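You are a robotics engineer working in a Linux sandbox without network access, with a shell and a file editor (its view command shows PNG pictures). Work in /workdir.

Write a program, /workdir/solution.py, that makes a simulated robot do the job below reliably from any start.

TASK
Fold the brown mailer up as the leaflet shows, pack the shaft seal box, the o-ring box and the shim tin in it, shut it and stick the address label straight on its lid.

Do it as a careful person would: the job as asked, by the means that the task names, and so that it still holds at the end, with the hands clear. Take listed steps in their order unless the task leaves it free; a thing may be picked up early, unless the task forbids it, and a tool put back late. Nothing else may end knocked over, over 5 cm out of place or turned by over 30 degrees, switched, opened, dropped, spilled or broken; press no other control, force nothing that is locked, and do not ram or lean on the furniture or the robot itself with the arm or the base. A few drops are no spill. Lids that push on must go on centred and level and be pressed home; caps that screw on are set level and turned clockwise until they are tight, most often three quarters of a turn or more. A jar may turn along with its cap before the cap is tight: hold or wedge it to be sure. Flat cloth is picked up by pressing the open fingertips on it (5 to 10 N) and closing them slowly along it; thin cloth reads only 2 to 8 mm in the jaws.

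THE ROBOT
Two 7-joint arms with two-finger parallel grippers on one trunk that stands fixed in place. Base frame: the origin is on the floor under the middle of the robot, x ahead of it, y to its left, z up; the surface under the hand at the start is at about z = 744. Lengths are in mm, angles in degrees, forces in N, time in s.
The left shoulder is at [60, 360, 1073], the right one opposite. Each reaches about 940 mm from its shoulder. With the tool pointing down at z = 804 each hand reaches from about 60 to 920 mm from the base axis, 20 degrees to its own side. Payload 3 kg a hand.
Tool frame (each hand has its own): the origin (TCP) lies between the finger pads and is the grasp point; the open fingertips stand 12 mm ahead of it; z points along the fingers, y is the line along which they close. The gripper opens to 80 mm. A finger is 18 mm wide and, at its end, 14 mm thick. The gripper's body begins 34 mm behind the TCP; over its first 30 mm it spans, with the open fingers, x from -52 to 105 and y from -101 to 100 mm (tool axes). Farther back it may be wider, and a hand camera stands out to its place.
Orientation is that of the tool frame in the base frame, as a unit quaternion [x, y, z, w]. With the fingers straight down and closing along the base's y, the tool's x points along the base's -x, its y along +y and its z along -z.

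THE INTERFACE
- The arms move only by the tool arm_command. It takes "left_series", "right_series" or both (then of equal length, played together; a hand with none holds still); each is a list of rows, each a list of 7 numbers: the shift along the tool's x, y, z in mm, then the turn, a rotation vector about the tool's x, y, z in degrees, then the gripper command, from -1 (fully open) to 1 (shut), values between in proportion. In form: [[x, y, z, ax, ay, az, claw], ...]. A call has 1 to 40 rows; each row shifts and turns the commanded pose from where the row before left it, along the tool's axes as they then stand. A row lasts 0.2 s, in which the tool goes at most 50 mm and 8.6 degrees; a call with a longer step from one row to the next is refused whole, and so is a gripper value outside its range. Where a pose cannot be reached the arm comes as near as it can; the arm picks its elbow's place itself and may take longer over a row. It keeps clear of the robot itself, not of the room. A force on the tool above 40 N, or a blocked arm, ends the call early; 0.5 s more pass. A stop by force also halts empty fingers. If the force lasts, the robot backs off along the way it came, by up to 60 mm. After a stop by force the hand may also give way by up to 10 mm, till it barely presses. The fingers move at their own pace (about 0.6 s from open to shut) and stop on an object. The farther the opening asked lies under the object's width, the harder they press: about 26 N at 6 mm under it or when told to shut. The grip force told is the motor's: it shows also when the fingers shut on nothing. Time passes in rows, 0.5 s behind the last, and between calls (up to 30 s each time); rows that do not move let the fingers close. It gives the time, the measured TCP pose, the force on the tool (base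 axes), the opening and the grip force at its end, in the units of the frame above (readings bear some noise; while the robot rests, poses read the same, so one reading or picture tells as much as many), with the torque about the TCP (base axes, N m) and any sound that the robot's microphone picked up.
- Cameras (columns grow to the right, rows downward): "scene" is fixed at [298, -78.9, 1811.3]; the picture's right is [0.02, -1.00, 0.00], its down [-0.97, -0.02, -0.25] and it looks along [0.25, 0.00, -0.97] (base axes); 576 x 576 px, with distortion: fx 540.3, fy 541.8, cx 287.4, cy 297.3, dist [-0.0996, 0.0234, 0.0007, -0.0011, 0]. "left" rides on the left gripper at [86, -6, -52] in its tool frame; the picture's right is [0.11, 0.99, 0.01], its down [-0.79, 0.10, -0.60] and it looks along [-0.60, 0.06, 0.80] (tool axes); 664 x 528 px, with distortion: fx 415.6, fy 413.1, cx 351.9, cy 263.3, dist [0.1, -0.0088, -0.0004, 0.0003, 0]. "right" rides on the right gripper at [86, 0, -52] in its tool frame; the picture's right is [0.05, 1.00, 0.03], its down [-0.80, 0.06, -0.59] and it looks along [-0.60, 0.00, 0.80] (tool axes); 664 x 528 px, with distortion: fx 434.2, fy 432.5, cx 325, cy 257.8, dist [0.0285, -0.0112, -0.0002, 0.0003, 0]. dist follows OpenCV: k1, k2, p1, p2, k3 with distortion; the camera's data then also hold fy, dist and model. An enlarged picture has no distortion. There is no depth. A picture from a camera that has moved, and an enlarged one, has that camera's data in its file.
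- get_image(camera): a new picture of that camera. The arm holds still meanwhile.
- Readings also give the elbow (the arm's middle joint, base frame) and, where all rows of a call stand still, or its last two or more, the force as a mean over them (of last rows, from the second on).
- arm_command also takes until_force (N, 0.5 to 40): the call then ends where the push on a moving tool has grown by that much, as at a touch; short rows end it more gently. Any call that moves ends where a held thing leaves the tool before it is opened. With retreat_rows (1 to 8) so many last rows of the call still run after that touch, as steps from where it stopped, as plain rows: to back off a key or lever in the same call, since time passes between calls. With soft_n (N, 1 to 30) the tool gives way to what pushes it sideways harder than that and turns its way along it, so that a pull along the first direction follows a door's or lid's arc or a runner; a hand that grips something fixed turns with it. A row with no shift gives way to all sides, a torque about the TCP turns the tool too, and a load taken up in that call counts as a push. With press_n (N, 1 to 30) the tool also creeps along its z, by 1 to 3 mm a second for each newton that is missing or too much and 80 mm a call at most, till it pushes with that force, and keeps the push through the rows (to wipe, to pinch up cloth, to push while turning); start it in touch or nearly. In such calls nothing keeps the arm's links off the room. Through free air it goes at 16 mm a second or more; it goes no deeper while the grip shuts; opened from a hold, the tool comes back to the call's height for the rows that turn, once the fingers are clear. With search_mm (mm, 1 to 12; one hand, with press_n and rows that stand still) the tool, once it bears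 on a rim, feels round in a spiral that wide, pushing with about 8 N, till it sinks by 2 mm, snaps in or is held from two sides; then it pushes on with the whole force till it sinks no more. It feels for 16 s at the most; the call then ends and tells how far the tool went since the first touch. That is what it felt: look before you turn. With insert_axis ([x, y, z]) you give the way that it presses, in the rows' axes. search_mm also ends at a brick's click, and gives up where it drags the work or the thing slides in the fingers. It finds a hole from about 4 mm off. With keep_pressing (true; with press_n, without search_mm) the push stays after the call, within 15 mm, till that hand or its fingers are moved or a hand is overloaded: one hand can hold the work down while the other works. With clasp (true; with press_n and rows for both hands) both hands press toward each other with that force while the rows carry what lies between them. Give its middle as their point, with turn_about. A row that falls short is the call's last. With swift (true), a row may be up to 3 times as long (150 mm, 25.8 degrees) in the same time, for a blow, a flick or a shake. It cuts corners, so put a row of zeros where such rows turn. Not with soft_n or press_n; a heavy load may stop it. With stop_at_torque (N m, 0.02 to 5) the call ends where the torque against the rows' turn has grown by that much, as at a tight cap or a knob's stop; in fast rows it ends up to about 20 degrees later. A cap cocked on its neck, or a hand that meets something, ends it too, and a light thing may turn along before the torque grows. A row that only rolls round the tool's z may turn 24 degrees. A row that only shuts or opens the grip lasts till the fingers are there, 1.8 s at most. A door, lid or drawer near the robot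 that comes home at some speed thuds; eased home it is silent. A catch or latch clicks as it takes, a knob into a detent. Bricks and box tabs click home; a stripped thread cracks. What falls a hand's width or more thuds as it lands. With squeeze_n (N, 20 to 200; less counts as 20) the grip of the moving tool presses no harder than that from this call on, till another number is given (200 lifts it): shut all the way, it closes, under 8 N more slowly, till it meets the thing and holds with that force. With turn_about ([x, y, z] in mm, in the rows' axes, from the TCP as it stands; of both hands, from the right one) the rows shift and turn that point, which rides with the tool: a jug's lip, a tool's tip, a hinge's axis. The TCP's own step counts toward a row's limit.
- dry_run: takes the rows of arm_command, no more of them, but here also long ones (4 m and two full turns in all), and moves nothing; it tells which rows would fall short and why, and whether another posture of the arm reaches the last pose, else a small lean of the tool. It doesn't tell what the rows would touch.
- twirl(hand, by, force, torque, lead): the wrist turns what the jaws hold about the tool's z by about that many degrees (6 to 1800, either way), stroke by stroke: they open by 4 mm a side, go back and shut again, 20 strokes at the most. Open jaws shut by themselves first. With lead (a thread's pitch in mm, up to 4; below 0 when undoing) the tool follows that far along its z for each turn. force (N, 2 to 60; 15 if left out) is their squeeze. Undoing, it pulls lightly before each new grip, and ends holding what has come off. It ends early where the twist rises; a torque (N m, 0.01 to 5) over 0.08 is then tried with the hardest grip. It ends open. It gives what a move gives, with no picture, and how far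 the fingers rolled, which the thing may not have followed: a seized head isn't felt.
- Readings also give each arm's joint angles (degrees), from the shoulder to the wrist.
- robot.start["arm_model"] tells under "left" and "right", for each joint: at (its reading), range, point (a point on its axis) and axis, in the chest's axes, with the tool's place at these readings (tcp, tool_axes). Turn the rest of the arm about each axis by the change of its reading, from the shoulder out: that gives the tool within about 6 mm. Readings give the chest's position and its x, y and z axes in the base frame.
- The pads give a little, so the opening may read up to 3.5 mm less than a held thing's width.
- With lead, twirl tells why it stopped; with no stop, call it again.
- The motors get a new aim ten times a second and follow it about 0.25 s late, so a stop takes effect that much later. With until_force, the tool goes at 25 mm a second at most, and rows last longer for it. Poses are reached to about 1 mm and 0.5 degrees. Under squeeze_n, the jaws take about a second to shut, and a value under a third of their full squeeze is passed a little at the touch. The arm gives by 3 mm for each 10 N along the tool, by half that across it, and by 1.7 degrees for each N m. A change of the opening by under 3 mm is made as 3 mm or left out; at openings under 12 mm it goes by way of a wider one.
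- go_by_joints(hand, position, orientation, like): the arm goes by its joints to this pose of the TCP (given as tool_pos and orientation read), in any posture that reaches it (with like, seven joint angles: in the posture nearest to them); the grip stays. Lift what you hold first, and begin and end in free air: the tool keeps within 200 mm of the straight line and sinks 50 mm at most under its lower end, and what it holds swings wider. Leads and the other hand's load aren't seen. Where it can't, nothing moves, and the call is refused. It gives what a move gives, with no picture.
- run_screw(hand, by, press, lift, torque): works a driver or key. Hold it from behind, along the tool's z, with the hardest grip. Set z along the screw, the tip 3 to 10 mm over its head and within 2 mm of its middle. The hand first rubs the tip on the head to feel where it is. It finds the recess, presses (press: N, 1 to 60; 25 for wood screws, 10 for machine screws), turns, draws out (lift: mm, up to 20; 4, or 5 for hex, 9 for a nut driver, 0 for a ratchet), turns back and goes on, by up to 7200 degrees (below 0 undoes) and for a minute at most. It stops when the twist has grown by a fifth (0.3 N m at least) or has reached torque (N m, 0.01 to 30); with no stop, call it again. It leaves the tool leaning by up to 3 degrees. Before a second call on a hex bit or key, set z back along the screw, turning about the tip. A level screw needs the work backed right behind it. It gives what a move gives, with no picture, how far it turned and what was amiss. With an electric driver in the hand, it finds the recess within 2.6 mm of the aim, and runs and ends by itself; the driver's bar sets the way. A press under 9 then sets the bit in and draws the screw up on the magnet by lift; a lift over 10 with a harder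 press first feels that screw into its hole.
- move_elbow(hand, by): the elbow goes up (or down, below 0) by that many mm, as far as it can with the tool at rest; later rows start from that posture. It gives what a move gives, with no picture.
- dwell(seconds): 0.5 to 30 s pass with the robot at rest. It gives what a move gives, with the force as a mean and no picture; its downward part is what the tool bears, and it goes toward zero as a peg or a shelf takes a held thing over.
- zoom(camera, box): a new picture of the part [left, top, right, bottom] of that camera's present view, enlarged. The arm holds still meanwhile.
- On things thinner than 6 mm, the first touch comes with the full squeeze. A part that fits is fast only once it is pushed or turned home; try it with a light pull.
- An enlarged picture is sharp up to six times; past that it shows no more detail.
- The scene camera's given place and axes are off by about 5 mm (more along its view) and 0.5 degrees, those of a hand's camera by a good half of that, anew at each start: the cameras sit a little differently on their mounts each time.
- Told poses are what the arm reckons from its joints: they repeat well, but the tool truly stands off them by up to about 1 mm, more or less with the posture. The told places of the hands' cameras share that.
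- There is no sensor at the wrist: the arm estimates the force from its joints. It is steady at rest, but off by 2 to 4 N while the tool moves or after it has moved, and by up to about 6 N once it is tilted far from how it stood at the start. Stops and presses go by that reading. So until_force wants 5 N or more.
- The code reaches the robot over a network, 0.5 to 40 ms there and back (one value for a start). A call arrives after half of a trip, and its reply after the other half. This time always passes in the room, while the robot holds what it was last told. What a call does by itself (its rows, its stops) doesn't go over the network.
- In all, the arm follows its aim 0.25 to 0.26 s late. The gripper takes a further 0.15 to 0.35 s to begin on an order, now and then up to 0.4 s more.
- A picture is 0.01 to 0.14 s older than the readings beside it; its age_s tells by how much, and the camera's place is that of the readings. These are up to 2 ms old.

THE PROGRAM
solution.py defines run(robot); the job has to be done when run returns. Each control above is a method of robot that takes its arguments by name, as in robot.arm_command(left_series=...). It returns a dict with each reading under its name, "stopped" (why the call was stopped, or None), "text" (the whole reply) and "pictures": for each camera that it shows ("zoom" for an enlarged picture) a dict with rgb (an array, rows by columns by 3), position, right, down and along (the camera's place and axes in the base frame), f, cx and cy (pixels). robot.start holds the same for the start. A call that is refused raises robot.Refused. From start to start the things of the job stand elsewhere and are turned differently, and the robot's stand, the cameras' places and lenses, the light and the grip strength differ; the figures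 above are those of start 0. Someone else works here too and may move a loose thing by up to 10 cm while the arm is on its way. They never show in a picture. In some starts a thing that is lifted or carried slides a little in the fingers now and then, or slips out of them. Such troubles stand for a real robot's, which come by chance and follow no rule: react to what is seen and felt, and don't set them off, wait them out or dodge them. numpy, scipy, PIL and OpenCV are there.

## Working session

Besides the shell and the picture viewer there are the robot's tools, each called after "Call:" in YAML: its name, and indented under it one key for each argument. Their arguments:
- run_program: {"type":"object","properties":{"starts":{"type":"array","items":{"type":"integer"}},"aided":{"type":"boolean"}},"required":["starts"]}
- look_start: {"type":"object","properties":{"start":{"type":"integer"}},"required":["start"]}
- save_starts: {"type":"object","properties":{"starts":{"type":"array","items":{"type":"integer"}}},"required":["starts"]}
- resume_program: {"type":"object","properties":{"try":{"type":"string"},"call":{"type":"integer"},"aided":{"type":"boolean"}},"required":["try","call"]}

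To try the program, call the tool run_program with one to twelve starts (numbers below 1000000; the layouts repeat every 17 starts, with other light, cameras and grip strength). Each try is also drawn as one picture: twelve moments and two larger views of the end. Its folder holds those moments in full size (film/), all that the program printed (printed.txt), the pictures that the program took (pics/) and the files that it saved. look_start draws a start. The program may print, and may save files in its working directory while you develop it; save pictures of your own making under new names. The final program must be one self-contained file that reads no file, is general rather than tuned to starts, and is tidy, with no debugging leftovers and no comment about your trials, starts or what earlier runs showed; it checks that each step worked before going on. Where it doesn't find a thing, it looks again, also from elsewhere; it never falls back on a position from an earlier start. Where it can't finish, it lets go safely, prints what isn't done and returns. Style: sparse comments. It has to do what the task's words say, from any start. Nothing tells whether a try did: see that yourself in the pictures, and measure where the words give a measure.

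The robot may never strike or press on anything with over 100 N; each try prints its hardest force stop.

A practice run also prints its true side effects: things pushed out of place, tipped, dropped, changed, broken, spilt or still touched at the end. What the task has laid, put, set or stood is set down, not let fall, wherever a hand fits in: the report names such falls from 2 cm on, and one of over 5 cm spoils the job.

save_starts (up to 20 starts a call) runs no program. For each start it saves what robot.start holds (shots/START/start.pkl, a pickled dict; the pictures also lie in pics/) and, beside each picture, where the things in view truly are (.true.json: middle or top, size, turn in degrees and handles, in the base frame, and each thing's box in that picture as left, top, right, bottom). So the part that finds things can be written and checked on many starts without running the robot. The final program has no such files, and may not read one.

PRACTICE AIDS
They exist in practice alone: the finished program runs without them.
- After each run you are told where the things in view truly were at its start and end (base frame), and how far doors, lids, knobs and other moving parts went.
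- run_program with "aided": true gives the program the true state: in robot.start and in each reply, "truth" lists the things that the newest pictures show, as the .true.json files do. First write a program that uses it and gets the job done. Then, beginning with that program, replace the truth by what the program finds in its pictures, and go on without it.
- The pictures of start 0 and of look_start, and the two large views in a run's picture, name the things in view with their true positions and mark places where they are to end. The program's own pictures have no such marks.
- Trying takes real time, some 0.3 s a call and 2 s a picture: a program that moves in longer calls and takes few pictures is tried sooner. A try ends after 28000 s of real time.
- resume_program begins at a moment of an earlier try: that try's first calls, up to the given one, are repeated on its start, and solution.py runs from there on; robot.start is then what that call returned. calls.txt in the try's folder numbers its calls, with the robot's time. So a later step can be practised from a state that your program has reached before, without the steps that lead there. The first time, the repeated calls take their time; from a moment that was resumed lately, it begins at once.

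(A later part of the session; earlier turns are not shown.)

```bash
cd /workdir && cat src/a_geom.py src/b_arms.py
```

```text
"""Folds a roll-end mailer from its flat blank, packs three parts in it, shuts it and labels it.

Lengths are in mm and angles in degrees; poses are 4 x 4 matrices. The mailer's frame lies in the
middle of its floor panel, with x to its right, y toward the lid's hinge and z up.
"""
import re
from contextlib import contextmanager, suppress

import cv2
import numpy as np
from scipy.spatial.transform import Rotation

HANDS = ("left", "right")
OTHER = {"left": "right", "right": "left"}
OUTWARD = {"left": 1, "right": -1}
X, Y, Z = np.eye(3)


class Trouble(Exception):
    """A step went wrong; it may be tried again."""


class OutOfReach(Trouble):
    """An arm fell short of a pose."""


class Slipped(Trouble):
    """A part left the jaws on its way."""


class Stuck(Exception):
    """The job cannot go on."""


def require(condition, failure):
    if not condition:
        raise Trouble(failure)


# ---------------------------------------------------------------- geometry

def unit(v):
    v = np.asarray(v, float)
    return v / np.linalg.norm(v, axis=-1, keepdims=True)


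def cs(angle):
    return np.cos(np.radians(angle)), np.sin(np.radians(angle))


def wrap(angle, period=360):
    return (angle + period / 2) % period - period / 2


def rot(axis, angle):
    x, y, z = unit(axis)
    c, s = cs(angle)
    K = np.array([[0, -z, y], [z, 0, -x], [-y, x, 0]])
    return np.eye(3) + s * K + (1 - c) * K @ K


def pose(p=(0, 0, 0), R=np.eye(3)):
    T = np.eye(4)
    T[:3, :3], T[:3, 3] = R, p
    return T


def level(x, y, z, yaw):
    return pose((x, y, z), rot(Z, yaw))


def yaw_of(T):
    return np.degrees(np.arctan2(T[1, 0], T[0, 0]))


def hinge(point, axis, angle):
    R = rot(axis, angle)
    return pose(point - R @ point, R)


def inv(T):
    return pose(-T[:3, :3].T @ T[:3, 3], T[:3, :3].T)


def apply(T, points):
    return np.asarray(points, float) @ T[:3, :3].T + T[:3, 3]


def shift(T, x=0, y=0, z=0):
    return pose((x, y, z)) @ T


def up(T, by):
    return shift(T, z=by)


def back(T, by):
    return T @ pose(-by * Z)


def step(A, B):
    D = inv(A) @ B
    return D[:3, 3], Rotation.from_matrix(D[:3, :3]).as_rotvec(degrees=True)


def nudge(six):
    return pose(six[:3], Rotation.from_rotvec(six[3:], degrees=True).as_matrix())


def arc(f, a, b, pitch=8):
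    return [f(v) for v in np.linspace(a, b, 1 + max(1, int(np.ceil(abs(b - a) / pitch))))[1:]]


def aimed(z, x):
    z = unit(z)
    x = unit(x - z * np.dot(x, z))
    return np.column_stack([x, np.cross(z, x), z])


def hand(point, camera=(0, -1), lean=(0, 0), at=(0, 0, 12)):
    """The pose that puts the tool's point `at` on `point`, fingers down, the wrist leaning toward `lean`."""
    R = aimed(-Z, np.array([*camera, 0.0]))
    if np.any(lean):
        R = rot((-lean[1], lean[0], 0), np.hypot(*lean)) @ R
    return pose(point - R @ at, R)


class Slab:
    """A convex outline in the xy plane, extruded from z = low to high."""

    def __init__(self, outline, low, high, pitch=6):
        P = np.array(outline, float)
        P = P[cv2.convexHull(P.astype(np.float32), returnPoints=False).ravel()]
        foot, top = (np.c_[P, np.full(len(P), z)] for z in (low, high))
        sides = unit(np.cross(np.roll(top, -1, 0) - top, Z))
        self.corners = np.vstack([foot, top])
        self.normals = np.vstack([sides, Z, -Z])
        self.offsets = (self.corners @ self.normals.T).max(0)
        samples = []
        for i, side in enumerate(sides):
            j = (i + 1) % len(P)
            for a, b, face in ((top[i], top[j], Z), (foot[i], foot[j], -Z), (foot[i], top[i], sides[i - 1])):
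                n = int(np.linalg.norm(b - a) / pitch + 0.3)
                samples += [(a + (b - a) * (k + 0.5) / n, side, face) for k in range(n)]
        self.edge, self.side, self.face = np.array(samples).transpose(1, 0, 2)

    def distance(self, points):
        return (points @ self.normals.T - self.offsets).max(-1)

    def hides(self, eye, points):
        """Which of the points lie behind the slab, as seen from the eye."""
        rate = (points - eye) @ self.normals.T + 1e-9
        t = (self.offsets - self.normals @ eye) / rate
        enter = np.where(rate < 0, t, 0).max(-1).clip(0)
        return enter < np.where(rate > 0, t, 1).min(-1).clip(max=1)


def block(length, width, low, high, pitch=3):
    return Slab([(a * length / 2, b * width / 2) for a in (-1, 1) for b in (-1, 1)], low, high, pitch)


def disc(diameter, low, high):
    return Slab(np.transpose(cs(np.arange(0, 360, 10))) * diameter / 2, low, high, 3)


# ---------------------------------------------------------------- the mailer

def mailer_panels():
    """name: (parent, a point of the crease, the way from the crease into the panel, slab)"""
    def both(*half):
        return [(s * x, y) for x, y in half for s in (1, -1)]

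    panels = {
        "floor": (None, (0, 0), (0, 1), both((93, -59), (93, 59))),
        "front": ("floor", (0, -59), (0, -1), both((90, -121.5), (90, -59))),
        "back": ("floor", (0, 59), (0, 1), both((90, 59), (90, 122))),
        "lid": ("back", (0, 122), (0, 1), both((82.3, 122), (82.3, 236.4))),
        "tuck": ("lid", (0, 236.4), (0, 1),
                 both((77, 236.4), (77, 271), (75.3, 279), (70.6, 286.2), (63.4, 291), (55, 292.6))),
    }
    ear = [(89.7, 62), (140, 62), (143.7, 66), (143.7, 104), (119, 117.5), (89.7, 119.5)]
    wing = [(82.3, 124.5), (90, 125.6), (100, 130), (109, 136.5), (118, 146), (126, 156.5), (135.3, 172),
            (135.3, 210.5), (82.3, 229.7)]
    for s in (1, -1):
        for name, parent, outline in (
                ("front ear", "front", [(x, -y) for x, y in ear]),
                ("back ear", "back", ear),
                ("wing", "lid", wing),
                ("side", "floor", [(93, -60.3), (156.2, -60.3), (156.2, 60.3), (93, 60.3)]),
                ("rim", ("side", s), [(156.2, -56.4), (162.8, -56), (162.8, 56), (156.2, 56.4)]),
                ("liner", ("rim", s), [(162.8, -56), (222.8, -53), (222.8, 53), (162.8, 56)])):
            panels[name, s] = (parent, (s * outline[0][0], 0), (s, 0), [(s * x, y) for x, y in outline])
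    return {name: (parent, np.r_[point, 0.0], np.cross(np.r_[way, 0], Z), Slab(outline, -1.5, 1.5))
            for name, (parent, point, way, outline) in panels.items()}


PANELS = mailer_panels()


def panel_frames(M, folds):
    frames = {None: M}
    for name, (parent, point, axis, _) in PANELS.items():
        angle = folds.get(name)
        frames[name] = frames[parent] @ hinge(point, axis, angle) if angle else frames[parent]
    return frames


def mailer_body(M, folds):
    frames = panel_frames(M, folds)
    return [(panel[3], frames[name]) for name, panel in PANELS.items()]


# ---------------------------------------------------------------- the arms

HAND_BALLS = np.array([(0, y, -56, 22) for y in np.linspace(-81, 81, 7)]
                      + [(0, y, -76, 29) for y in np.linspace(-72, 72, 5)]
                      + [(97, -5, -62, 22), (97, 5, -62, 22), (60, 0, -84, 14), (-38, 0, -64, 21), (0, 0, -135, 48)])
FINGER_BALLS = np.array([(0, s * y, z, r) for s in (1, -1) for y, z, r in ((8, 3, 9), (10, -10, 11), (12, -25, 13))])


def hand_balls(tools, gap):
    balls = np.vstack([FINGER_BALLS + np.sign(FINGER_BALLS) * [0, gap / 2, 0, 0], HAND_BALLS])
    centres = balls[:, :3] @ tools[:, :3, :3].transpose(0, 2, 1) + tools[:, None, :3, 3]
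    return np.dstack([centres, np.tile(balls[:, 3], (len(tools), 1))])


def clearance(balls, body):
    """For each set of balls (x, y, z, radius), its distance from a list of placed slabs."""
    least = np.full(len(balls), 999.0)
    for slab, T in body:
        least = np.minimum(least, (slab.distance(apply(inv(T), balls[..., :3])) - balls[..., 3]).min(1))
    return least


def apart(a, b):
    squares = ((a[..., :3] ** 2).sum(-1)[:, :, None] + (b[..., :3] ** 2).sum(-1)[:, None]
               - 2 * a[..., :3] @ b[..., :3].transpose(0, 2, 1))
    return (np.sqrt(squares.clip(0)) - a[:, :, None, 3] - b[:, None, :, 3]).min((1, 2))


class Chain:
    """One arm's kinematics, for many postures at once."""

    EASY = np.array([-18, 50, 57, 128, -65, 50, 10.0])
    PULL = np.array([0.05, 0.4, 0.4, 0.05, 0.3, 0.2, 0.03])
    ROOMY = np.array([16, 34, 16, 16, 16, 18, 16])

    def __init__(self, start, name):
        model = start["arm_model"][name]
        chest = pose(start["chest position"], Rotation.from_matrix(np.transpose(start["chest axes"])).as_matrix())
        self.zero = np.array(model["at"])
        self.low, self.high = np.transpose(model["range"])
        self.least = self.low * [1, 0, 1, 1, 1, 0, 1]  # shoulder and wrist flip over at zero
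        self.most = self.high - [0, 0, 0, 9, 0, 0, 0]  # the forearm meets the shoulder before the elbow's stop
        self.points, self.axes = apply(chest, model["point"]), unit(model["axis"]) @ chest[:3, :3].T
        self.tool = chest @ pose(model["tcp"], Rotation.from_matrix(np.transpose(model["tool_axes"])).as_matrix())
        self.shoulder = self.balls(self.EASY[None], 0)[:, len(HAND_BALLS) + len(FINGER_BALLS):][:, :3]

    def forward(self, q):
        turns = Rotation.from_rotvec(((q - self.zero)[..., None] * self.axes).reshape(-1, 3), degrees=True)
        turns = turns.as_matrix().reshape(-1, 7, 3, 3)
        T, points, axes = np.tile(np.eye(4), (len(q), 1, 1)), [], []
        for j in range(7):
            points.append(T[:, :3, :3] @ self.points[j] + T[:, :3, 3])
            axes.append(T[:, :3, :3] @ self.axes[j])
            T[:, :3, :3] = T[:, :3, :3] @ turns[:, j]
            T[:, :3, 3] = points[j] - T[:, :3, :3] @ self.points[j]
        return T @ self.tool, np.stack(points, 1), np.stack(axes, 1)

    def solve(self, goals, q=None, rounds=45):
        """Joint angles for the poses, and by how much they miss. Many rounds also ease the posture."""
        goals = np.asarray(goals)
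        q = np.tile(self.EASY if q is None else q, (len(goals), 1))
        for left in range(rounds, 0, -1):
            T, points, axes = self.forward(q)
            twist = Rotation.from_matrix(goals[:, :3, :3] @ T[:, :3, :3].transpose(0, 2, 1)).as_rotvec()
            error = np.c_[(goals[:, :3, 3] - T[:, :3, 3]) / 300, twist][..., None]
            Jt = np.dstack([np.cross(axes, T[:, None, :3, 3] - points) / 300, axes])
            J = Jt.transpose(0, 2, 1)
            ease = self.PULL * (self.EASY - q) + 4 * (q.clip(self.least + 22, self.high - 22) - q)
            ease = np.radians(ease)[..., None] * 0.2 * (left > 6)
            change = np.degrees(ease + Jt @ np.linalg.solve(J @ Jt + 1e-3 * np.eye(6), error - J @ ease))[..., 0]
            q = (q + change * 20 / np.abs(change).max(1, keepdims=True).clip(20)).clip(self.low, self.high)
        return q, 300 * np.linalg.norm(error, axis=(1, 2))

    def follow(self, q, path):
        """Joint angles along the path, by how much they miss, and the rows at which the elbow has to swing."""
        angles, misses, pauses, limits = [], [], [], self.ROOMY
        for row, T in enumerate(path):
            (q,), (miss,) = self.solve([T], q, 3)
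            cramped = self.margins(q) < limits
            if cramped.any():
                (eased,), (error,) = self.solve([T], q, 30)
                if (self.margins(eased) - self.margins(q))[cramped].max() > 3:
                    q, miss = eased, error
                    pauses.append(row)
                limits = np.minimum(self.ROOMY, self.margins(q) - 2)
            angles.append(q)
            misses.append(miss)
        return np.array(angles), np.array(misses), pauses

    def margins(self, q):
        return np.minimum(q - self.least, self.most - q) * [1, 1, 1, 2, 1, 1, 1]

    def slack(self, q):
        return self.margins(q).min(-1)

    def balls(self, q, gap, tools=None):
        T, P, A = self.forward(q)
        T = T if tools is None else np.asarray(tools)
        z = T[:, :3, 2]
        forearm = A[:, 4] * np.sign((A[:, 4] * (P[:, 4] - P[:, 3])).sum(1, keepdims=True))
        links = ((P[:, 0] - 200 * Z, P[:, 0], 70, 3), (P[:, 1], P[:, 2], 66, 5), (P[:, 3], P[:, 3], 68, 1),
                 (P[:, 4] - 384 * forearm, P[:, 4], 60, 8), (P[:, 4] - 30 * A[:, 5], P[:, 4] + 30 * A[:, 5], 60, 2),
                 (T[:, :3, 3] - 242 * z, T[:, :3, 3] - 162 * z, 50, 3))
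        arm = [np.dstack([np.linspace(a, b, n, axis=1), np.full((len(q), n), r)]) for a, b, r, n in links]
        return np.concatenate([hand_balls(T, gap)] + arm, 1)


class Arms:
    """Moves the hands along poses, clear of each other and of the hard things in `fixtures`."""

    def __init__(self, robot):
        self.robot, self.reading = robot, robot.start
        self.chain = {h: Chain(robot.start, h) for h in HANDS}
        self.aim = {h: self.at(h) for h in HANDS}
        self.gap = {h: min(self.width(h), 80) for h in HANDS}
        self.fixtures = {"stand": (block(330, 1000, -60, 0, 50), pose(self.chain["left"].points[0] * Z - 333 * Z))}
        self.table = 760
        self.heard = ""

    def at(self, h):
        return pose(self.reading[h + "_tool_pos"], Rotation.from_quat(self.reading[h + "_orientation"]).as_matrix())

    def joints(self, h):
        return np.array(self.reading[h + "_joint angles"], float)

    def width(self, h):
        return self.reading[h + "_grip_width"]

    def balls(self, h):
        return self.chain[h].balls(self.joints(h)[None], self.width(h), [self.at(h)])

    def sweep(self, paths):
        """Each arm's balls along the paths, and the room left at each step."""
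        balls = {h: self.balls(h) for h in HANDS}
        for h, path in paths.items():
            balls[h] = self.chain[h].balls(self.chain[h].follow(self.joints(h), path)[0], self.gap[h], path)
        room = apart(*balls.values())
        for h in paths:
            room = np.minimum(room, clearance(balls[h], self.fixtures.values()))
        return balls, room

    def split(self, ways, mm, deg):
        """Cuts ways of equal length into rows, the hands keeping time."""
        paths = {h: [self.aim[h]] for h in ways}
        count = len(next(iter(ways.values())))
        for i, (far, wide) in enumerate(zip(np.broadcast_to(mm, count), np.broadcast_to(deg, count))):
            steps = {h: np.concatenate(step(paths[h][-1], ways[h][i])) for h in ways}
            n = int(1 + max(max(np.linalg.norm(d[:3]) / far, np.linalg.norm(d[3:]) / wide) for d in steps.values()))
            for h, path in paths.items():
                path += [path[-1] @ nudge(steps[h] * (k + 1) / n) for k in range(n)]
        return {h: path[1:] for h, path in paths.items()}

    def move(self, ways, mm=45, deg=8, gap=None, rest=0, **options):
        if gap is not None:
            self.gap.update({h: float(np.clip(gap, 0, 80)) for h in ways})
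        paths = self.split(ways, mm, deg)
        balls, room = self.sweep({h: [self.aim[h]] + path for h, path in paths.items()})
        if room.min() < min(-12, room[0] - 4):
            raise Trouble("an arm has no room to move")
        low = np.min([(balls[h][..., 2] - balls[h][..., 3]).min(1) for h in paths], 0) - self.table
        tight = (np.minimum(room[1:], room[:-1]) < 35) | (low[1:] < 12)
        paths = self.split(paths, np.where(tight, 16, 49), np.where(tight, 4.1, 8.5))
        paths = {h: path + path[-1:] * rest for h, path in paths.items()}
        intended, stops = dict(self.aim), 0
        while any(paths.values()):
            count = min([self.prepare(h, path[:40]) for h, path in paths.items()])
            done = self.play({h: path[:count] for h, path in paths.items()}, options)
            intended.update({h: path[done - 1] for h, path in paths.items() if h in ways})
            paths = {h: path[done:] for h, path in paths.items()}
            if self.reading["stopped"]:
                stops += 1
                if stops > 3 or re.search("other arm|outside", self.reading["stopped"]):
                    raise Trouble("an arm is blocked")
                # A stop slackens both hands: creep back to where they were, then go on.
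                count = 1 + len(next(iter(paths.values())))
                pace = np.where(np.arange(count) < 3, 2.5, 49)
                paths = self.split({h: [T] + paths[h] if h in ways else [T] * count for h, T in intended.items()},
                                   pace, pace.clip(0, 8.5))

    def prepare(self, h, path):
        """Gets the elbow ready for the path and tells how many of its rows the arm can then follow."""
        _, misses, pauses = self.chain[h].follow(self.joints(h), path)
        if 0 in pauses:
            self.swing_elbow(h, path[0])
        if misses[0] > 25:
            raise OutOfReach("a pose is out of reach")
        return min([row for row in [*pauses, *np.flatnonzero(misses > 25)] if row] + [len(path)])

    def play(self, paths, options):
        """Sends one call and tells how many of its rows are done."""
        def off(h, T):
            return np.abs(np.concatenate(step(self.at(h), T))).max()

        series = {}
        for h, path in paths.items():
            series[h + "_series"] = [np.r_[np.concatenate(step(A, B)), 1 - self.gap[h] / 40].tolist()
                                     for A, B in zip([self.aim[h]] + path, path)]
        self.note(self.robot.arm_command(**series, **options))
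        if self.reading["stopped"]:
            row = re.search(r"row (\d+)", self.reading["stopped"])
            return min(max(1, int(row[1]) - 1), len(path)) if row else len(path)
        short = [h for h in paths if h + " hand out of reach" in self.reading["text"]]
        self.aim.update({h: self.at(h) if h in short else path[-1] for h, path in paths.items()})
        if any(off(h, paths[h][-1]) > 8 for h in short):
            raise OutOfReach("a pose was out of reach")
        return len(path)

    def note(self, reading):
        self.reading = reading
        self.heard += reading.get("heard") or ""
        if reading["stopped"]:
            self.aim = {h: self.at(h) for h in HANDS}

    def go(self, h, way=None, **how):
        way = self.aim[h] if way is None else way
        self.move({h: np.reshape(way, (-1, 4, 4))}, **how)

    def feel(self, tools):
        """Presses the fingertips on a surface that they should just touch, and tells how much higher it is."""
        self.move({h: [up(T, 10)] for h, T in tools.items()}, mm=30)
        self.move({h: [up(T, -5)] for h, T in tools.items()}, mm=3, rest=2)
        return {h: self.at(h)[2, 3] - T[2, 3] for h, T in tools.items()}

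    def choose(self, h, ways, gap, body):
        """The first way that is in reach and clear of the body, else the least bad."""
        faults = []
        for way in ways:
            path = [self.aim[h]] + self.split({h: way}, 25, 8)[h]
            q, miss, _ = self.chain[h].follow(self.joints(h), path)
            balls = self.chain[h].balls(q, gap, path)
            room = np.minimum(apart(balls, self.balls(OTHER[h])), clearance(balls, [*self.fixtures.values(), *body]))
            count = 4 * np.arange(len(room))
            wanted = np.minimum(25, np.minimum(room[0] + count, room[-1] + count[::-1]) - 5)
            slack = self.chain[h].slack(q)
            faults.append(max((wanted - room).max(), miss.max() - 5, 2 * (min(8, slack[0]) - slack.min())))
            if faults[-1] <= 0:
                break
        return ways[int(np.argmin(faults))]

    def swing_elbow(self, h, T):
        """Moves the elbow up or down to where it is best for the nearby pose T."""
        chain = self.chain[h]
        postures = np.vstack([chain.solve([T], self.joints(h), rounds)[0] for rounds in (4, 8, 45)])
        start, first, end = chain.forward(postures)[1][:, 3, 2]
        if np.abs(postures[2] - postures[0]).max() > min(chain.slack(postures[0]) - 12, 14) and (first - start) * (end - start) > 0:
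            with suppress(self.robot.Refused):
                self.note(self.robot.move_elbow(hand=h, by=float(end - start)))

    def relax(self, h, body):
        """Brings the arm into its easiest posture at the same pose; tells whether that took a move by joints."""
        self.swing_elbow(h, self.aim[h])
        T, now = self.aim[h], self.joints(h)
        (easy,), (miss,) = self.chain[h].solve([T])
        if miss > 2 or np.abs(easy - now).max() < 25:
            return False
        balls = self.chain[h].balls(np.linspace(now, easy, 15), self.gap[h])
        room = np.minimum(apart(balls, self.balls(OTHER[h])), clearance(balls, [*self.fixtures.values(), *body]))
        if room.min() < 20 or (balls[..., 2] - balls[..., 3]).min() < self.table + 25:
            return False
        try:
            self.note(self.robot.go_by_joints(hand=h, position=T[:3, 3].tolist(), like=easy.tolist(),
                                              orientation=Rotation.from_matrix(T[:3, :3]).as_quat().tolist()))
        except self.robot.Refused:
            return False
        if self.reading["stopped"]:
            raise Trouble("an arm was stopped")
        return np.abs(self.joints(h) - now).max() > 10

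    def strain(self, tools, gaps):
        """How awkward each set of hand poses is (0 is easy, 20 is hardly possible), and the arms' balls."""
        cost, balls = 0, {}
        for h, poses in tools.items():
            q, miss = self.chain[h].solve(poses, rounds=30)
            balls[h] = self.chain[h].balls(q, gaps[h], poses)
            cost += ((20 - self.chain[h].slack(q)).clip(0) / 3) ** 2 + 10 * (miss - 1).clip(0, 10)
            cost += ((30 - clearance(balls[h], self.fixtures.values())).clip(0) / 6) ** 2
        if len(balls) > 1:
            cost += ((20 - apart(*balls.values())).clip(0) / 6) ** 2
        return cost, np.concatenate(list(balls.values()), 1)
```

```bash
cd /workdir && cat src/c_vision.py src/d_scripts.py | head -c 29500
```

```text
# ---------------------------------------------------------------- vision

def brownness(rgb):
    red, green = np.log(rgb[..., 0] / rgb[..., 1]), np.log(rgb[..., 1] / rgb[..., 2])
    return np.clip(np.minimum(red + green, 3 * np.minimum(red, green) + 0.15) / 0.52, 0, 1)


def without_print(image):
    return cv2.morphologyEx(np.clip(image, 0, 1), cv2.MORPH_CLOSE, np.ones((13, 13)))


def purpleness(rgb):
    red, green, blue = np.log(rgb + 0.04).transpose(2, 0, 1)
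    return without_print(np.minimum(red + blue - 2 * green, 2 * (red - green)) / 0.55 - 0.1)


def greenness(rgb):
    red, green, blue = np.log(rgb + 0.04).transpose(2, 0, 1)
    return without_print(np.minimum(green - red, 2 * (green - blue)) / 0.5 - 0.1)


def paleness(rgb):
    return np.clip(rgb[..., 0], 0, 1.6)


def whiteness(rgb):
    return np.clip(rgb.min(-1), 0, 1.6)


def tinness(rgb):
    """High on the tin's cream top, low on its blue rim."""
    return 3 * np.clip(np.log(rgb[..., 0] / rgb[..., 2]), -0.2, 0.08) + 0.55 * np.clip(rgb[..., 2], 0.6, 1.1)


class View:
    """An undistorted picture, its colours given as multiples of the table's."""

    def __init__(self, camera, picture, mount, balls):
        self.camera, self.balls = camera, balls
        axes = np.column_stack([picture[k] for k in ("right", "down", "along")])
        self.told = pose(picture["position"], Rotation.from_matrix(axes).as_matrix())
        self.C = self.told @ nudge(mount)
        self.f = np.array([picture["f"], picture.get("fy", picture["f"])])
        self.centre = np.array([picture["cx"], picture["cy"]])
        rgb = np.asarray(picture["rgb"], np.float32) + 4
        self.size = np.array(rgb.shape[1::-1])
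        if picture.get("dist") is not None:
            K = np.array([[self.f[0], 0, self.centre[0]], [0, self.f[1], self.centre[1]], [0, 0, 1]])
            maps = cv2.initUndistortRectifyMap(K, np.array(picture["dist"]), None, K, rgb.shape[1::-1], cv2.CV_32F)
            rgb = cv2.remap(rgb, *maps, cv2.INTER_LINEAR, borderMode=cv2.BORDER_REPLICATE)
        self.rgb = cv2.GaussianBlur(rgb, (0, 0), 0.6)

    def usual_colour(self, points):
        seen = points[self.sees(points)]
        return np.median(self.sample(self.rgb, seen) if len(seen) > 30 else self.rgb.reshape(-1, 3), 0)

    def project(self, points):
        P = apply(inv(self.C), points)
        return P[..., :2] / np.maximum(P[..., 2:], 1) * self.f + self.centre

    def sample(self, image, points):
        uv = self.project(points).astype(np.float32)
        out = cv2.remap(image, uv.reshape(len(uv), -1, 2), None, cv2.INTER_LINEAR, borderMode=cv2.BORDER_REPLICATE)
        return out.reshape(uv.shape[:-1] + image.shape[2:])

    def sees(self, points):
        """Which points lie in the picture and are not hidden by the robot."""
        uv = self.project(points)
        rays = unit(points - self.C[:3, 3])
        balls = self.balls[:, :3] - self.C[:3, 3]
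        tangent = (balls ** 2).sum(1) - (self.balls[:, 3] + 3) ** 2
        hidden = rays @ balls[tangent > 0].T > np.sqrt(tangent[tangent > 0])
        return ((uv > 8) & (uv < self.size - 9)).all(-1) & ~hidden.any(-1)

    def plan(self, frame, xs, ys):
        """The picture laid on a plane, indexed by x and y, and where it is seen."""
        grid = apply(frame, np.stack(np.meshgrid(xs, ys, [0], indexing="ij"), -1)[:, :, 0])
        return self.sample(self.rgb, grid), self.sees(grid)

    def contour(self, body):
        """Points on each slab's outline in this view: the slab's number, the point, the way out."""
        eye, rows = self.C[:3, 3], []
        for k, (slab, T) in enumerate(body):
            sight = apply(inv(T), eye) - slab.edge
            on = (sight * slab.side).sum(1) * (sight * slab.face).sum(1) < 0
            out = unit(np.cross(np.cross(slab.side[on], slab.face[on]), sight[on]))
            out *= np.sign((out * (slab.side + slab.face)[on]).sum(1))[:, None]
            rows.append((np.full(on.sum(), k), apply(T, slab.edge[on]), out @ T[:3, :3].T))
        index, points, out = map(np.concatenate, zip(*rows))
        seen = self.sees(points)
        return index[seen], points[seen], out[seen]

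    def covered(self, body, points, through=False):
        """Which points lie behind the body; with `through`, also those in front of it."""
        eye = self.C[:3, 3]
        if through:
            points = eye + 5 * (points - eye)
        hidden = np.zeros(points.shape[:-1], bool)
        for slab, T in body:
            hidden |= slab.hides(apply(inv(T), eye), apply(inv(T), points))
        return hidden

    def edges(self, body, image, reach, behind=()):
        """How far outside the body's outline the image steps down, point by point."""
        index, points, out = self.contour(body)
        free = ~self.covered(body, points + 0.3 * out, True) & ~self.covered(body, points + 4 * out, True)
        free &= ~self.covered(behind, points)
        index, points, out = index[free], points[free], out[free]
        pixel = np.linalg.norm(points - self.C[:3, 3], axis=1) / self.f[0]
        if not len(points):
            return index, points, out, pixel, pixel, pixel
        n = int(min(reach / np.median(pixel), 60)) + 4
        offsets = np.arange(-n, n + 1) * pixel[:, None]
        profile = self.sample(image, points[:, None] + offsets[..., None] * out[:, None])
        drop = (profile[:, :-4] + profile[:, 1:-3] - profile[:, 3:-1] - profile[:, 4:]) / 2
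        best = 1 + (drop * (1 - 0.4 * np.abs(np.linspace(-1, 1, 2 * n - 3))))[:, 1:-1].argmax(1)
        a, b, c = (drop[np.arange(len(best)), best + i] for i in (-1, 0, 1))
        found = best + 2 - n + np.clip((c - a) / np.maximum(4 * b - 2 * a - 2 * c, 1e-6), -1, 1)
        return index, points, out, found * pixel, b, pixel


def fit(views, colour, build, guess, spread, reaches=(12, 6, 3, 2), behind=(), mounts=None):
    """Moves the body build(x) onto its outline in the views.

    Gives x, the share of the outline that was found where it should be, and the outline's seen points.
    With mounts(x), the cameras' own offsets are fitted too.
    """
    guess, spread = np.array(guess, float), np.array(spread, float)
    images = [colour(view.rgb) for view in views]

    def cameras(x):
        return [view.told @ nudge(mounts(x)[view.camera]) if mounts else view.C for view in views]

    def scaled(body):
        return np.array([T * np.r_[slab.corners.max(0) - slab.corners.min(0), 1] for slab, T in body])

    def residuals(x):
        frames = scaled(build(x))
        return np.concatenate([np.einsum("ni,nij,nj->n", plane @ inv(C), frames[index], local)
                               for C, (index, local, plane) in zip(cameras(x), marks)])

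    x = guess.copy()
    for reach in reaches:
        body, marks, strength, noise = build(x), [], [], []
        inverse = np.linalg.inv(scaled(body))
        for view, image, view.C in zip(views, images, cameras(x)):
            index, points, out, offset, drop, pixel = view.edges(body, image, reach, behind)
            local = np.einsum("nij,nj->ni", inverse[index], np.c_[points, np.ones(len(points))])
            marks.append((index, local, np.c_[out, -(out * points).sum(1) - offset] @ view.C))
            strength.append(np.clip((drop - 0.1) / 0.2, 0, 1))
            noise.append(0.5 + 0.5 * pixel)
        strength, noise = np.concatenate(strength), np.concatenate(noise)
        if len(noise) < 12:
            return guess, 0.0, 0
        r = residuals(x)
        J = np.transpose([(residuals(x + 0.01 * e) - r) / 0.01 for e in np.eye(len(x))])
        change = np.zeros(len(x))
        for scale in (reach, reach / 2, reach / 4, reach / 4):
            w = strength / (2 * noise) ** 2 / (1 + ((r + J @ change) / np.maximum(scale, noise)) ** 2) ** 2
            change = np.linalg.solve(J.T * w @ J + np.diag(spread ** -2), (guess - x) / spread ** 2 - J.T * w @ r)
        x += change
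    return x, np.mean((strength > 0.3) & (np.abs(r + J @ change) < 1 + noise)), len(noise)


def search(view, colour, body, around, span, yaws, mm, margin, count=1):
    """The likeliest level poses of a body within `span` of a point, with their scores, best first."""
    xs, ys = (np.arange(-v, v, mm) for v in span)
    rgb, seen = view.plan(pose(around), xs, ys)
    image = np.where(seen, colour(rgb) - 0.5, 0).astype(np.float32)
    eye, scores = view.C[:3, 3] - around, []
    for yaw in yaws:
        shadows = [apply(level(0, 0, 0, yaw) @ T, slab.corners) - eye for slab, T in body]
        shadows = [(eye - P * eye[2] / P[:, 2:])[:, [1, 0]] / mm for P in shadows]
        n = int(np.abs(np.vstack(shadows)).max() + margin / mm) + 2
        mask = np.ones((2 * n + 1, 2 * n + 1), np.uint8)
        for P in shadows:
            cv2.fillConvexPoly(mask, cv2.convexHull(np.round(8 * (P + n)).astype(np.int32)), 0, shift=3)
        inside = cv2.dilate(mask, None) == 0
        ring = (mask > 0) & (cv2.distanceTransform(mask, cv2.DIST_L2, 3) <= margin / mm)
        scores.append(cv2.filter2D(image, -1, inside / inside.sum() - ring / ring.sum(),
                                   borderType=cv2.BORDER_CONSTANT))
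    best, which, found = np.max(scores, 0), np.argmax(scores, 0), []
    for _ in range(count):
        i, j = np.unravel_index(best.argmax(), best.shape)
        found.append((float(best[i, j]), np.r_[around + [xs[i], ys[j], 0], yaws[which[i, j]]]))
        cv2.circle(best, (int(j), int(i)), int(30 / mm), -1, -1)
    return found


def find_table(view, z):
    """The table's frame, on its front edge with x pointing inward, and how deep it is free."""
    xs, ys, lines = np.arange(190, 1050, 2), np.arange(-350, 560, 8), []
    for yaw in np.arange(-25, 25.1, 0.5):
        rgb, seen = view.plan(level(0, 0, z, yaw), xs, ys)
        seen &= np.subtract.outer(xs * cs(yaw)[0], ys * cs(yaw)[1]) > 190
        shade = np.log(rgb) @ [[0.33, 2, 1], [0.33, -2, 1], [0.33, 0, -2]]
        rise = np.clip(shade[3:] - shade[:-3], -0.08, 0.08) * (seen[3:] & seen[:-3])[..., None]
        front = np.linalg.norm(rise[:, ys > -150].mean(1), axis=1) * (xs[3:] < 520)
        lines.append((front.max(), yaw, front, rise))
    top, yaw, front, rise = max(lines, key=lambda line: line[0])
    near = np.flatnonzero((front > 0.6 * top) & (np.abs(xs[3:] - xs[3 + front.argmax()]) < 25))
    edge = xs[near[-1]]
    rear = cv2.dilate(np.linalg.norm(cv2.blur(rise, (5, 1)), axis=2), np.ones((3, 1)))
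    rear = cv2.erode(rear, np.ones((1, 28)), borderValue=0).max(1) * (xs[3:] > edge + 300)
    return level(0, 0, z, yaw) @ pose(edge * X), xs[np.argmax(rear > 0.5 * rear.max())] - edge


def scan(views, M, folds, name, angles):
    """The angle at which one fold, with all that hangs on it, best explains the pictures."""
    moving = [name]
    for other, panel in PANELS.items():
        if panel[0] in moving:
            moving.append(other)
    scores = np.zeros(len(angles))
    for i, angle in enumerate(angles):
        body = mailer_body(M, {**folds, name: angle})
        for view in views:
            _, points, out = view.contour([part for part, other in zip(body, PANELS) if other in moving])
            if len(points):
                rgb = view.sample(view.rgb, points[:, None] + np.arange(-4.5, 5, 1.5)[:, None] * out[:, None])
                contrast = np.abs(np.log(rgb[:, 3:-1] / rgb[:, 1:-3])).max((1, 2))
                shown, free = ~view.covered(body, points + 0.5 * out), ~view.covered(body, points + 4 * out, True)
                brown = brownness(rgb) > 0.45
                scores[i] += (shown * (np.clip(contrast / 0.25, 0, 1) - 0.5)).sum()
                scores[i] -= 1.5 * (~brown[:, :3].any(1) | free & brown[:, -2:].all(1)).sum()
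    return float(angles[np.argmax(scores - 0.05 * np.abs(angles - folds[name]))])


# ---------------------------------------------------------------- manoeuvres
# A script lists the moves of two hands in the mailer's frame, with the worker on the right and the
# holder on the left. For the other side it is mirrored.

WORKER, HOLDER = range(2)
LOOK = (None, None, {})


def work(way=None, **how):
    return WORKER, way, how


def hold(way=None, **how):
    return HOLDER, way, how


def wall_axes(end, angle):
    """Of the front (-1) or back (1) wall: its foot, the way up it, and its inner normal."""
    c, s = cs(angle)
    return 59.0 * end * Y, np.array([0, end * c, s]), np.array([0, -end * s, c])


def lid_frame(lid, wall=88):
    return pose(59 * Y, rot(X, wall)) @ pose(63 * Y, rot(X, lid))


def tuck_frame(lid, tuck, wall=88):
    return lid_frame(lid, wall) @ pose(114.4 * Y, rot(X, tuck))


def front_grip(angle, x=-60, lean=20):
    foot, rise, _ = wall_axes(-1, angle)
    return pose(foot + x * X + 49 * rise, aimed(-rise, np.sign(x) * X) @ rot(Y, -lean))


SIDE_GRIP = hand((-89.7, -33, 40), lean=(0, -20))
UPRIGHT_GRIP = hand((-89.7, -20, 40), (0, 1))


def press_down(T):
    return [hold([up(T, 60), up(T, 8)]), hold(up(T, -6), mm=3)]


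def leave(grip):
    return [hold(grip), hold(gap=40, rest=3), hold(back(grip, 55), mm=20, free=True)]


def front_script(over):
    """Scoops the front wall up where it overhangs the table, pinches it and creases it."""
    def scoop(y, z, lean=26):
        return hand((55, y, z), (1, 0), (0, -lean), (0, 40, 12))

    def lift(angle):
        c, s = np.multiply(cs(angle), np.interp(angle, [20, 45], [56, 49]))
        return scoop(-59 - c, s, np.interp(angle, [40, 80], [26, 10]))

    def pinch(angle, gap=0):
        return front_grip(angle, 55, np.interp(angle, [68, 90], [10, 0])) @ pose(-max(0, gap / 2 - 1.5) * Y)

    press = hand((-15, 80, 1.5), (-1, 0), (-18, -0.5), (9, 54, 12))
    rest = 0.6 * over
    return [hold(up(press, 90), gap=80, far=True), work(scoop(-140, 80), gap=80, far=True), LOOK,
            *press_down(press),
            work([scoop(-138, 60), scoop(-138, -10), scoop(-121, -10)], mm=15),
            work([scoop(-116, -9), lift(20)], mm=5), work(arc(lift, 20, 72)),
            *[work(pinch(68, gap), gap=gap) for gap in (80, 60, 40, 20)], work(pinch(68), gap=0, rest=4),
            hold([up(press, 110), hand((-230, 0, 150), (-1, 0))]),
            work(arc(pinch, 68, over), rest=32), work(arc(pinch, over, rest)), work(gap=44, rest=4),
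            work(back(pinch(rest), 70), mm=15)]


def tipped(grip, foot, height):
    """The grip turned about the line x = foot until the mailer's right end is that high."""
    return hinge(foot * X, Y, -np.degrees(height / (226 - foot))) @ grip


def back_lift_script(front):
    """Tips the blank up by its front wall, gets a finger under the lid and lifts it."""
    def lift(angle, clear=0):
        c, s = cs(np.interp(angle, [30, 80], [58, 35]))
        R = aimed((-s, 0, -c), -Y) @ rot(Z, -np.interp(angle, [0, 20, 90, 100], [0, 25, 90, 100]))
        point = 59 * Y + rot(X, angle) @ [np.interp(angle, [20, 70], [68, 56]) + clear, 196, -1.5]
        return pose(point - R @ [0, -40, -2], R)

    press, grip = hand((-45, -18, 1.5), lean=(0, -12), at=(9, 0, 12)), front_grip(front)
    return [work(up(lift(13, 50), 110), gap=80, far=True), work(shift(lift(13, 50), y=25)),
            hold(tipped(grip, -226, 130), deg=4), work([lift(13, 35), lift(13)], mm=20), hold(up(grip, 1), deg=3),
            hold(gap=50, rest=4), hold(back(grip, 60), mm=15, free=True),
            hold([up(hand((-80, -40, 0), (-1, -1)), 130), up(press, 120)], gap=80),
            hold(up(press, 25)), hold(up(press, -7), mm=4),
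            work(arc(lift, 13, 104, 6), rest=10),
            work(arc(lift, 104, 40, 6) + [lift(40, 40), up(lift(40, 50), 70)]), hold(up(press, 110))]


def back_over_script(angle, over):
    """Lays the back wall over the floor and presses its crease."""
    def point(angle, reach, off=0):
        return 59 * Y + rot(X, angle) @ [45, reach, -off]

    def push(angle, reach=218):
        return hand(point(angle, reach), (1, 0), (10, np.interp(angle, [90, 148], [0, 32])), (0, -40, 12))

    def root(angle, reach=56, off=1.5, lean=25):
        return hand(point(angle, reach, off), (1, 0), (5, lean), (0, 14, 12))

    def ease(angle):
        return root(angle, 215, lean=np.interp(angle, [80, 125], [10, 32]))

    press, low = hand((-190, 0, 1.5), (-1, 0)), angle - 8
    return [hold(up(press, 100), gap=80, far=True), work(up(push(low + 2, 245), 70), gap=80, far=True), LOOK,
            *press_down(press), work([push(low + 2, 245), push(low - 1, 232), push(low)]),
            work(arc(push, low, 148, 5)), work(root(143, 140, lean=32), mm=15), work(gap=0),
            work([root(133, 64, 3, 30), root(133)], mm=15), work(arc(root, 133, over, 2), rest=40),
            work(arc(root, over, 133, 5) + [root(133, 64, 3, 30), root(130, 140, lean=32), ease(125)], mm=15),
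            work(arc(ease, 125, 80) + [up(ease(80), 50)]), hold(up(press, 100))]


def lid_forward_script(lid):
    """Pushes the lid forward, which stands the back wall upright again."""
    def push(angle):
        return hand(59 * Y + rot(X, angle) @ [45, 218, -1.5], (1, 0), (14, 0), (0, -20, 12))

    low = 68 + 0.7 * min(lid, 0)
    return [work(up(push(low), 60), gap=40, far=True), work(push(low)), work(arc(push, low, 98, 4), rest=16),
            work(arc(push, 98, 80, 4) + [shift(push(80), 30, 0, 60)])]


def lid_back_script(lid):
    def push(angle):
        return hand(apply(lid_frame(angle), (55, 145, 1.5)), lean=(5, 0), at=(-9, 0, 12))

    return [work(up(push(lid + 13), 55), gap=20, far=True), work(push(lid + 13)),
            work(arc(push, lid + 13, -35), rest=8), work(arc(push, -35, 5) + [hand((200, -20, 210))])]


def ear_script(end, wall):
    foot, rise, inward = wall_axes(end, wall)

    def push(angle, off=0):
        c, s = cs(angle)
        if end < 0:
            R = hand((0, 0, 0), lean=(5, -np.interp(angle, [0, 90], [90 - wall, 0])))[:3, :3]
        else:
            camera = np.array(cs(-np.interp(angle, [0, 75, 150], [0, 90, 100])))
            lean = np.interp(angle, [0, 50, 100, 150], [25, 20, 24, 28]) * camera
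            R = hand((0, 0, 0), camera, lean + [np.interp(angle, [0, 40, 90, 150], [0, 8, 10, 13]), 0])[:3, :3]
        behind = s * X - c * inward
        clear = 1.5 + off + np.abs(behind @ R) @ [9, 7, 0]
        return pose(foot + 89.7 * X + 40 * (c * X + s * inward) + (33 - 3 * end) * rise + clear * behind - R @ [0, 47, 12], R)

    return [work(shift(push(0, 32), 30, 0, 100), gap=80, far=True), work([shift(push(0, 32), 20), push(0, 28)]),
            work(arc(push, 0, 153, 10), mm=12, rest=12),
            work(arc(push, 150, 75, 12) + [shift(push(75), 20), shift(push(75), 50, 0, 80)])]


def side_script(front, foot):
    """Tips the mailer about x = foot, gets a finger under the side flap and raises it."""
    def scoop(x, z, lean=25):
        return hand((x, -10, z), lean=(lean, -np.interp(z, [10, 80], [0, 12])), at=(0, -40, 12))

    def lift(angle):
        c, s = np.multiply(cs(angle), np.interp(angle, [8, 45, 90], [121, 114, 110]))
        return scoop(93 + c, s, np.interp(angle, [20, 90], [25, 15]))

    grip = front_grip(front)
    return [work(scoop(245, 110), gap=80, far=True), hold(tipped(grip, foot, 38)),
            work([scoop(245, 10), scoop(216, 10)], mm=25), hold(up(grip, -4), mm=6, rest=1),
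            work(arc(lift, 5, 100), rest=16), work(arc(lift, 100, 40) + [up(lift(40), 70)])]


def roll_script(side):
    """Stands the side up and rolls its liner in over the ears."""
    def touch(point, normal, lean):
        R = hand((0, 0, 0), lean=(lean, -16))[:3, :3]
        return pose(point + normal * (1.5 + 7 * abs(normal @ R[:, 1])) - R @ [0, 37, 12], R)

    def stand(angle):
        c, s = cs(angle)
        return touch(np.array([93 + 112 * c, -10, 112 * s]), np.array([s, 0, -c]), 10)

    def roll(angle):
        (c, s), (ch, sh) = cs(angle), cs(angle / 2)
        reach = np.interp(angle, [0, 90, 180], [42, 44, 40])
        return touch(np.array([93 - 6.6 * sh - reach * s, -10, 63.2 + 6.6 * ch + reach * c]), np.array([c, 0, s]),
                     np.interp(angle, [30, 130], [10, 0]))

    low = side - 8
    return [work(shift(stand(low), 15, 0, 70), gap=60, far=True), hold(up(front_grip(90), -4)),
            work([shift(stand(low), 15)] + arc(stand, low, 90), rest=1), work(arc(roll, 0, 150, 10), rest=1),
            work([astride(60, x=68), astride(60, x=78)], mm=5, deg=5),
            work(astride(44, x=78), gap=44), work(astride(28, x=78), gap=28)]


def astride(gap, z=23.5, x=84.9):
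    return hand((x + gap / 2, -20, z), lean=(0, -4))


def reroll_script(side):
    """The same for a side that has been rolled before and has sprung open."""
    def stand(angle, lean=30, gap=80):
        c, s = cs(angle)
        return hand((93 + 50 * c + 3 * s, -20, 50 * s - 3 * c), lean=(lean, -4), at=(0, -gap / 2, 12))

    low = side - 8
    return [work(shift(stand(low), 10, 0, 90), gap=80, far=True), hold(up(front_grip(90), -4)),
            work([shift(stand(low), 10)] + arc(stand, low, 90), mm=20),
            *[work(stand(90, lean, gap), gap=gap) for lean, gap in ((24, 65), (18, 50), (10, 36))],
            work([stand(90, 0, 36), astride(36, x=60)], mm=8), work(astride(24, x=73), gap=24)]


def lock_script(gap, z):
    """Holds the liner upright in loose jaws and pushes its tabs into their slots."""
    return [work(astride(10), gap=gap, rest=4), work(astride(10, z), mm=2, rest=3), work(astride(10), gap=16, rest=2)]


def tuck_script(lid, tuck, over):
    """Pinches the tuck flap and creases it while the lid swings back."""
    def pinch(angle):
        bend = np.interp(angle, [-115, -70, max(lid, -69)], [over, 92, tuck])
        T = tuck_frame(angle, bend, np.interp(angle, [lid - 20, lid], [86, 88]))
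        return pose(apply(T, (45, 44, 0)), aimed(-T[:3, 1], X))

    start = max(lid, -69)
    return [work(back(pinch(start), 50), gap=44, far=True), work(pinch(start), mm=20), work(gap=0, rest=3),
            work(arc(pinch, start, -115), rest=35), work(arc(pinch, -115, -65)), work(gap=50, rest=3),
            work(back(pinch(-65), 60), mm=20)]


def wing_script(lid, over):
    def push(angle):
        c, s = cs(angle)
        R = hand((0, 0, 0), lean=(np.interp(angle, [70, 160], [40, 15]), -14))[:3, :3]
        flank = np.interp(angle, [50, 80], [1, 0])
        reach = 41 + 12 * flank
        T = lid_frame(lid + np.interp(angle, [0, 20, 90, 160], [0, 5, 0, -8]))
        point = apply(T, (82.3 + reach * c + 1.5 * s, 62, reach * s - 1.5 * c))
        return pose(point + R @ (14 * flank * unit((0, -12, 42)) - [0, 14, 12]), R)

    return [work(shift(push(0), 40, 0, 110), gap=0, far=True), work(shift(push(0), 18)), work(push(0), mm=8),
            work(arc(push, 0, over, 10), rest=34),
            work(arc(push, over, 80, 12) + [shift(push(80), 25), shift(push(80), 60, 0, 60)])]


def on_lid(lid, along, lean, gap=80, x=25, wall=91, off=0):
    return hand(apply(lid_frame(lid, wall), (x, along, -1.5 - off)), (1, 0), (0, lean), (0, -gap / 2, 12))


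def shut_script(lid):
    """Swings the lid over with a finger on it and a finger on the tuck flap, which so clears the front wall."""
    def push(angle):
        return on_lid(angle, 106, np.interp(angle, [-70, -25, 10], [30, 10, -10]), x=40, wall=88,
                      off=np.interp(angle, [-70, 0], [4, 0]))

    def span(angle, tuck):
        across = apply(tuck_frame(angle, tuck, 91), (0, 31, -1.5)) - apply(lid_frame(angle, 91), (0, 80, -1.5))
        return np.degrees(np.arctan2(across[2], -across[1])), np.linalg.norm(across)

    def swing(start, end, tuck):
        return work(arc(lambda angle: on_lid(angle, 80, *span(angle, tuck)), start, end, 3),
                    gap=span(0, tuck)[1], mm=6, rest=1)

    lean, gap = np.add(span(68, 115), (10, 15))

    def press(angle):
        return on_lid(angle, 80, np.interp(angle, [68, 74, 90], [lean, 0, 3]), gap)

    low = min(lid, 0) - 2
    return [work(shift(push(low), 0, 20, 110), gap=80, far=True), work(shift(push(low), 0, 20, -2)),
            work(push(low), mm=8), work(arc(push, low, 6, 5), rest=2),
            work([on_lid(0, 100, 10), on_lid(0, 80, span(0, 78)[0])]),
            *[swing(0, 0, tuck) for tuck in (78, 95, 112, 130)],
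            hold(SIDE_GRIP), hold(gap=30, rest=2),
            hold([back(SIDE_GRIP, 45), hand((-220, -90, 130), lean=(0, -10))], free=True),
            swing(0, 50, 130), swing(50, 50, 115), swing(50, 68, 115), work(press(68), gap=gap, mm=4, rest=1),
            work(arc(press, 68, 93, 2), rest=30), work(up(press(93), 40), mm=8), work(up(press(93), 110))]


LABEL_X = 20


def label_hand(x, y, z, swivel):
    """Fingers leaning over from the front, the jaws closing across the label's faces."""
    T = hand((x, y, z), (1, 0), (0, -52))
    return T @ hinge(12 * Z, Y, -swivel)


def label_lay(x, swivel, free):
    """The hand's pose while so much of the label is still in the air."""
    return label_hand(x, -33 + 0.29 * free, 64.5 + 0.71 * free, swivel)


def label_script(x, swivel):
    """Lands the label's far end on the lid, pins it there, lets go and presses it down along its length."""
    high, landed, low = (label_lay(x, swivel, free) for free in (71, 68, 21))
    pin = hand((x - 4, 24, 63.5), (-1, 1), (-30, 25), (9, 0, 12))
    loose = low @ pose(-5 * Y)
    script = [work(up(high, 30), gap=0, far=True), hold(back(pin, 150), gap=0, far=True), LOOK,
              work([up(high, 30), up(high, 6)], mm=20), work([landed, low], mm=4, rest=1),
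              hold([back(pin, 150), up(pin, 12)], mm=25), hold(up(pin, -4), mm=4, rest=2),
              work(loose, gap=12, rest=4), work(shift(loose, 0, -30), mm=3),
              work([shift(loose, 0, -60), hand((170, -100, 170), (1, 0), (0, -20))])]
    for y in (10, -5, -20, -34):
        dab = hand((x, y, 63.5), (-1, 1), (-10, 10), (9, 0, 12))
        script += [hold([up(pin, 10), up(dab, 10)], mm=15), hold(up(dab, -4), mm=4, rest=2)]
        pin = dab
    return script + [hold(up(pin, 70))]


def mirrored(way, side):
    return np.diag([side, 1, 1, 1.0]) @ np.reshape(way, (-1, 4, 4)) @ np.diag([1, side, 1, 1.0])


def key_moments(script, side):
    """A few distinct moments of a script, each with the hands' poses and openings."""
    names = HANDS[::-side]
    poses, gaps, moments = {}, dict.fromkeys(HANDS, 0), []

    def alike(a, b):
        return a.keys() == b.keys() and all(
            np.linalg.norm(np.concatenate(step(a[h], b[h])) * [1, 1, 1, 3, 3, 3]) < 60 for h in a)

    for role, way, how in script:
        if role is not None:
            gaps[names[role]] = how.get("gap", gaps[names[role]])
        if way is not None:
            way = mirrored(way, side)
            for poses[names[role]] in [way[0], way[-1], *way]:
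                if not any(alike(poses, other) for other, _ in moments):
                    moments.append((dict(poses), dict(gaps)))
    return moments


def cage_tip(corner, camera, play):
    """A shut fingertip on the table in an inner corner of the flat blank."""
    x, y = corner
    normals, offsets = ([(x, 0), (0.34 * x, 0.94)], (77, 243.9)) if y == 2 else ([(x, 0), (0, y)], (143.7, 60.3))
    bulk = np.abs(normals @ hand(Z, camera)[:2, :2]) @ (9, 14)
    return hand(np.r_[np.linalg.solve(normals, bulk + offsets + play), -1.5], camera)


CAGES = [pair[::order] for x in (1, -1) for pair in (((x, -1), (-x, 1)), ((x, -1), (-x, 2))) for order in (1, -1)]
```

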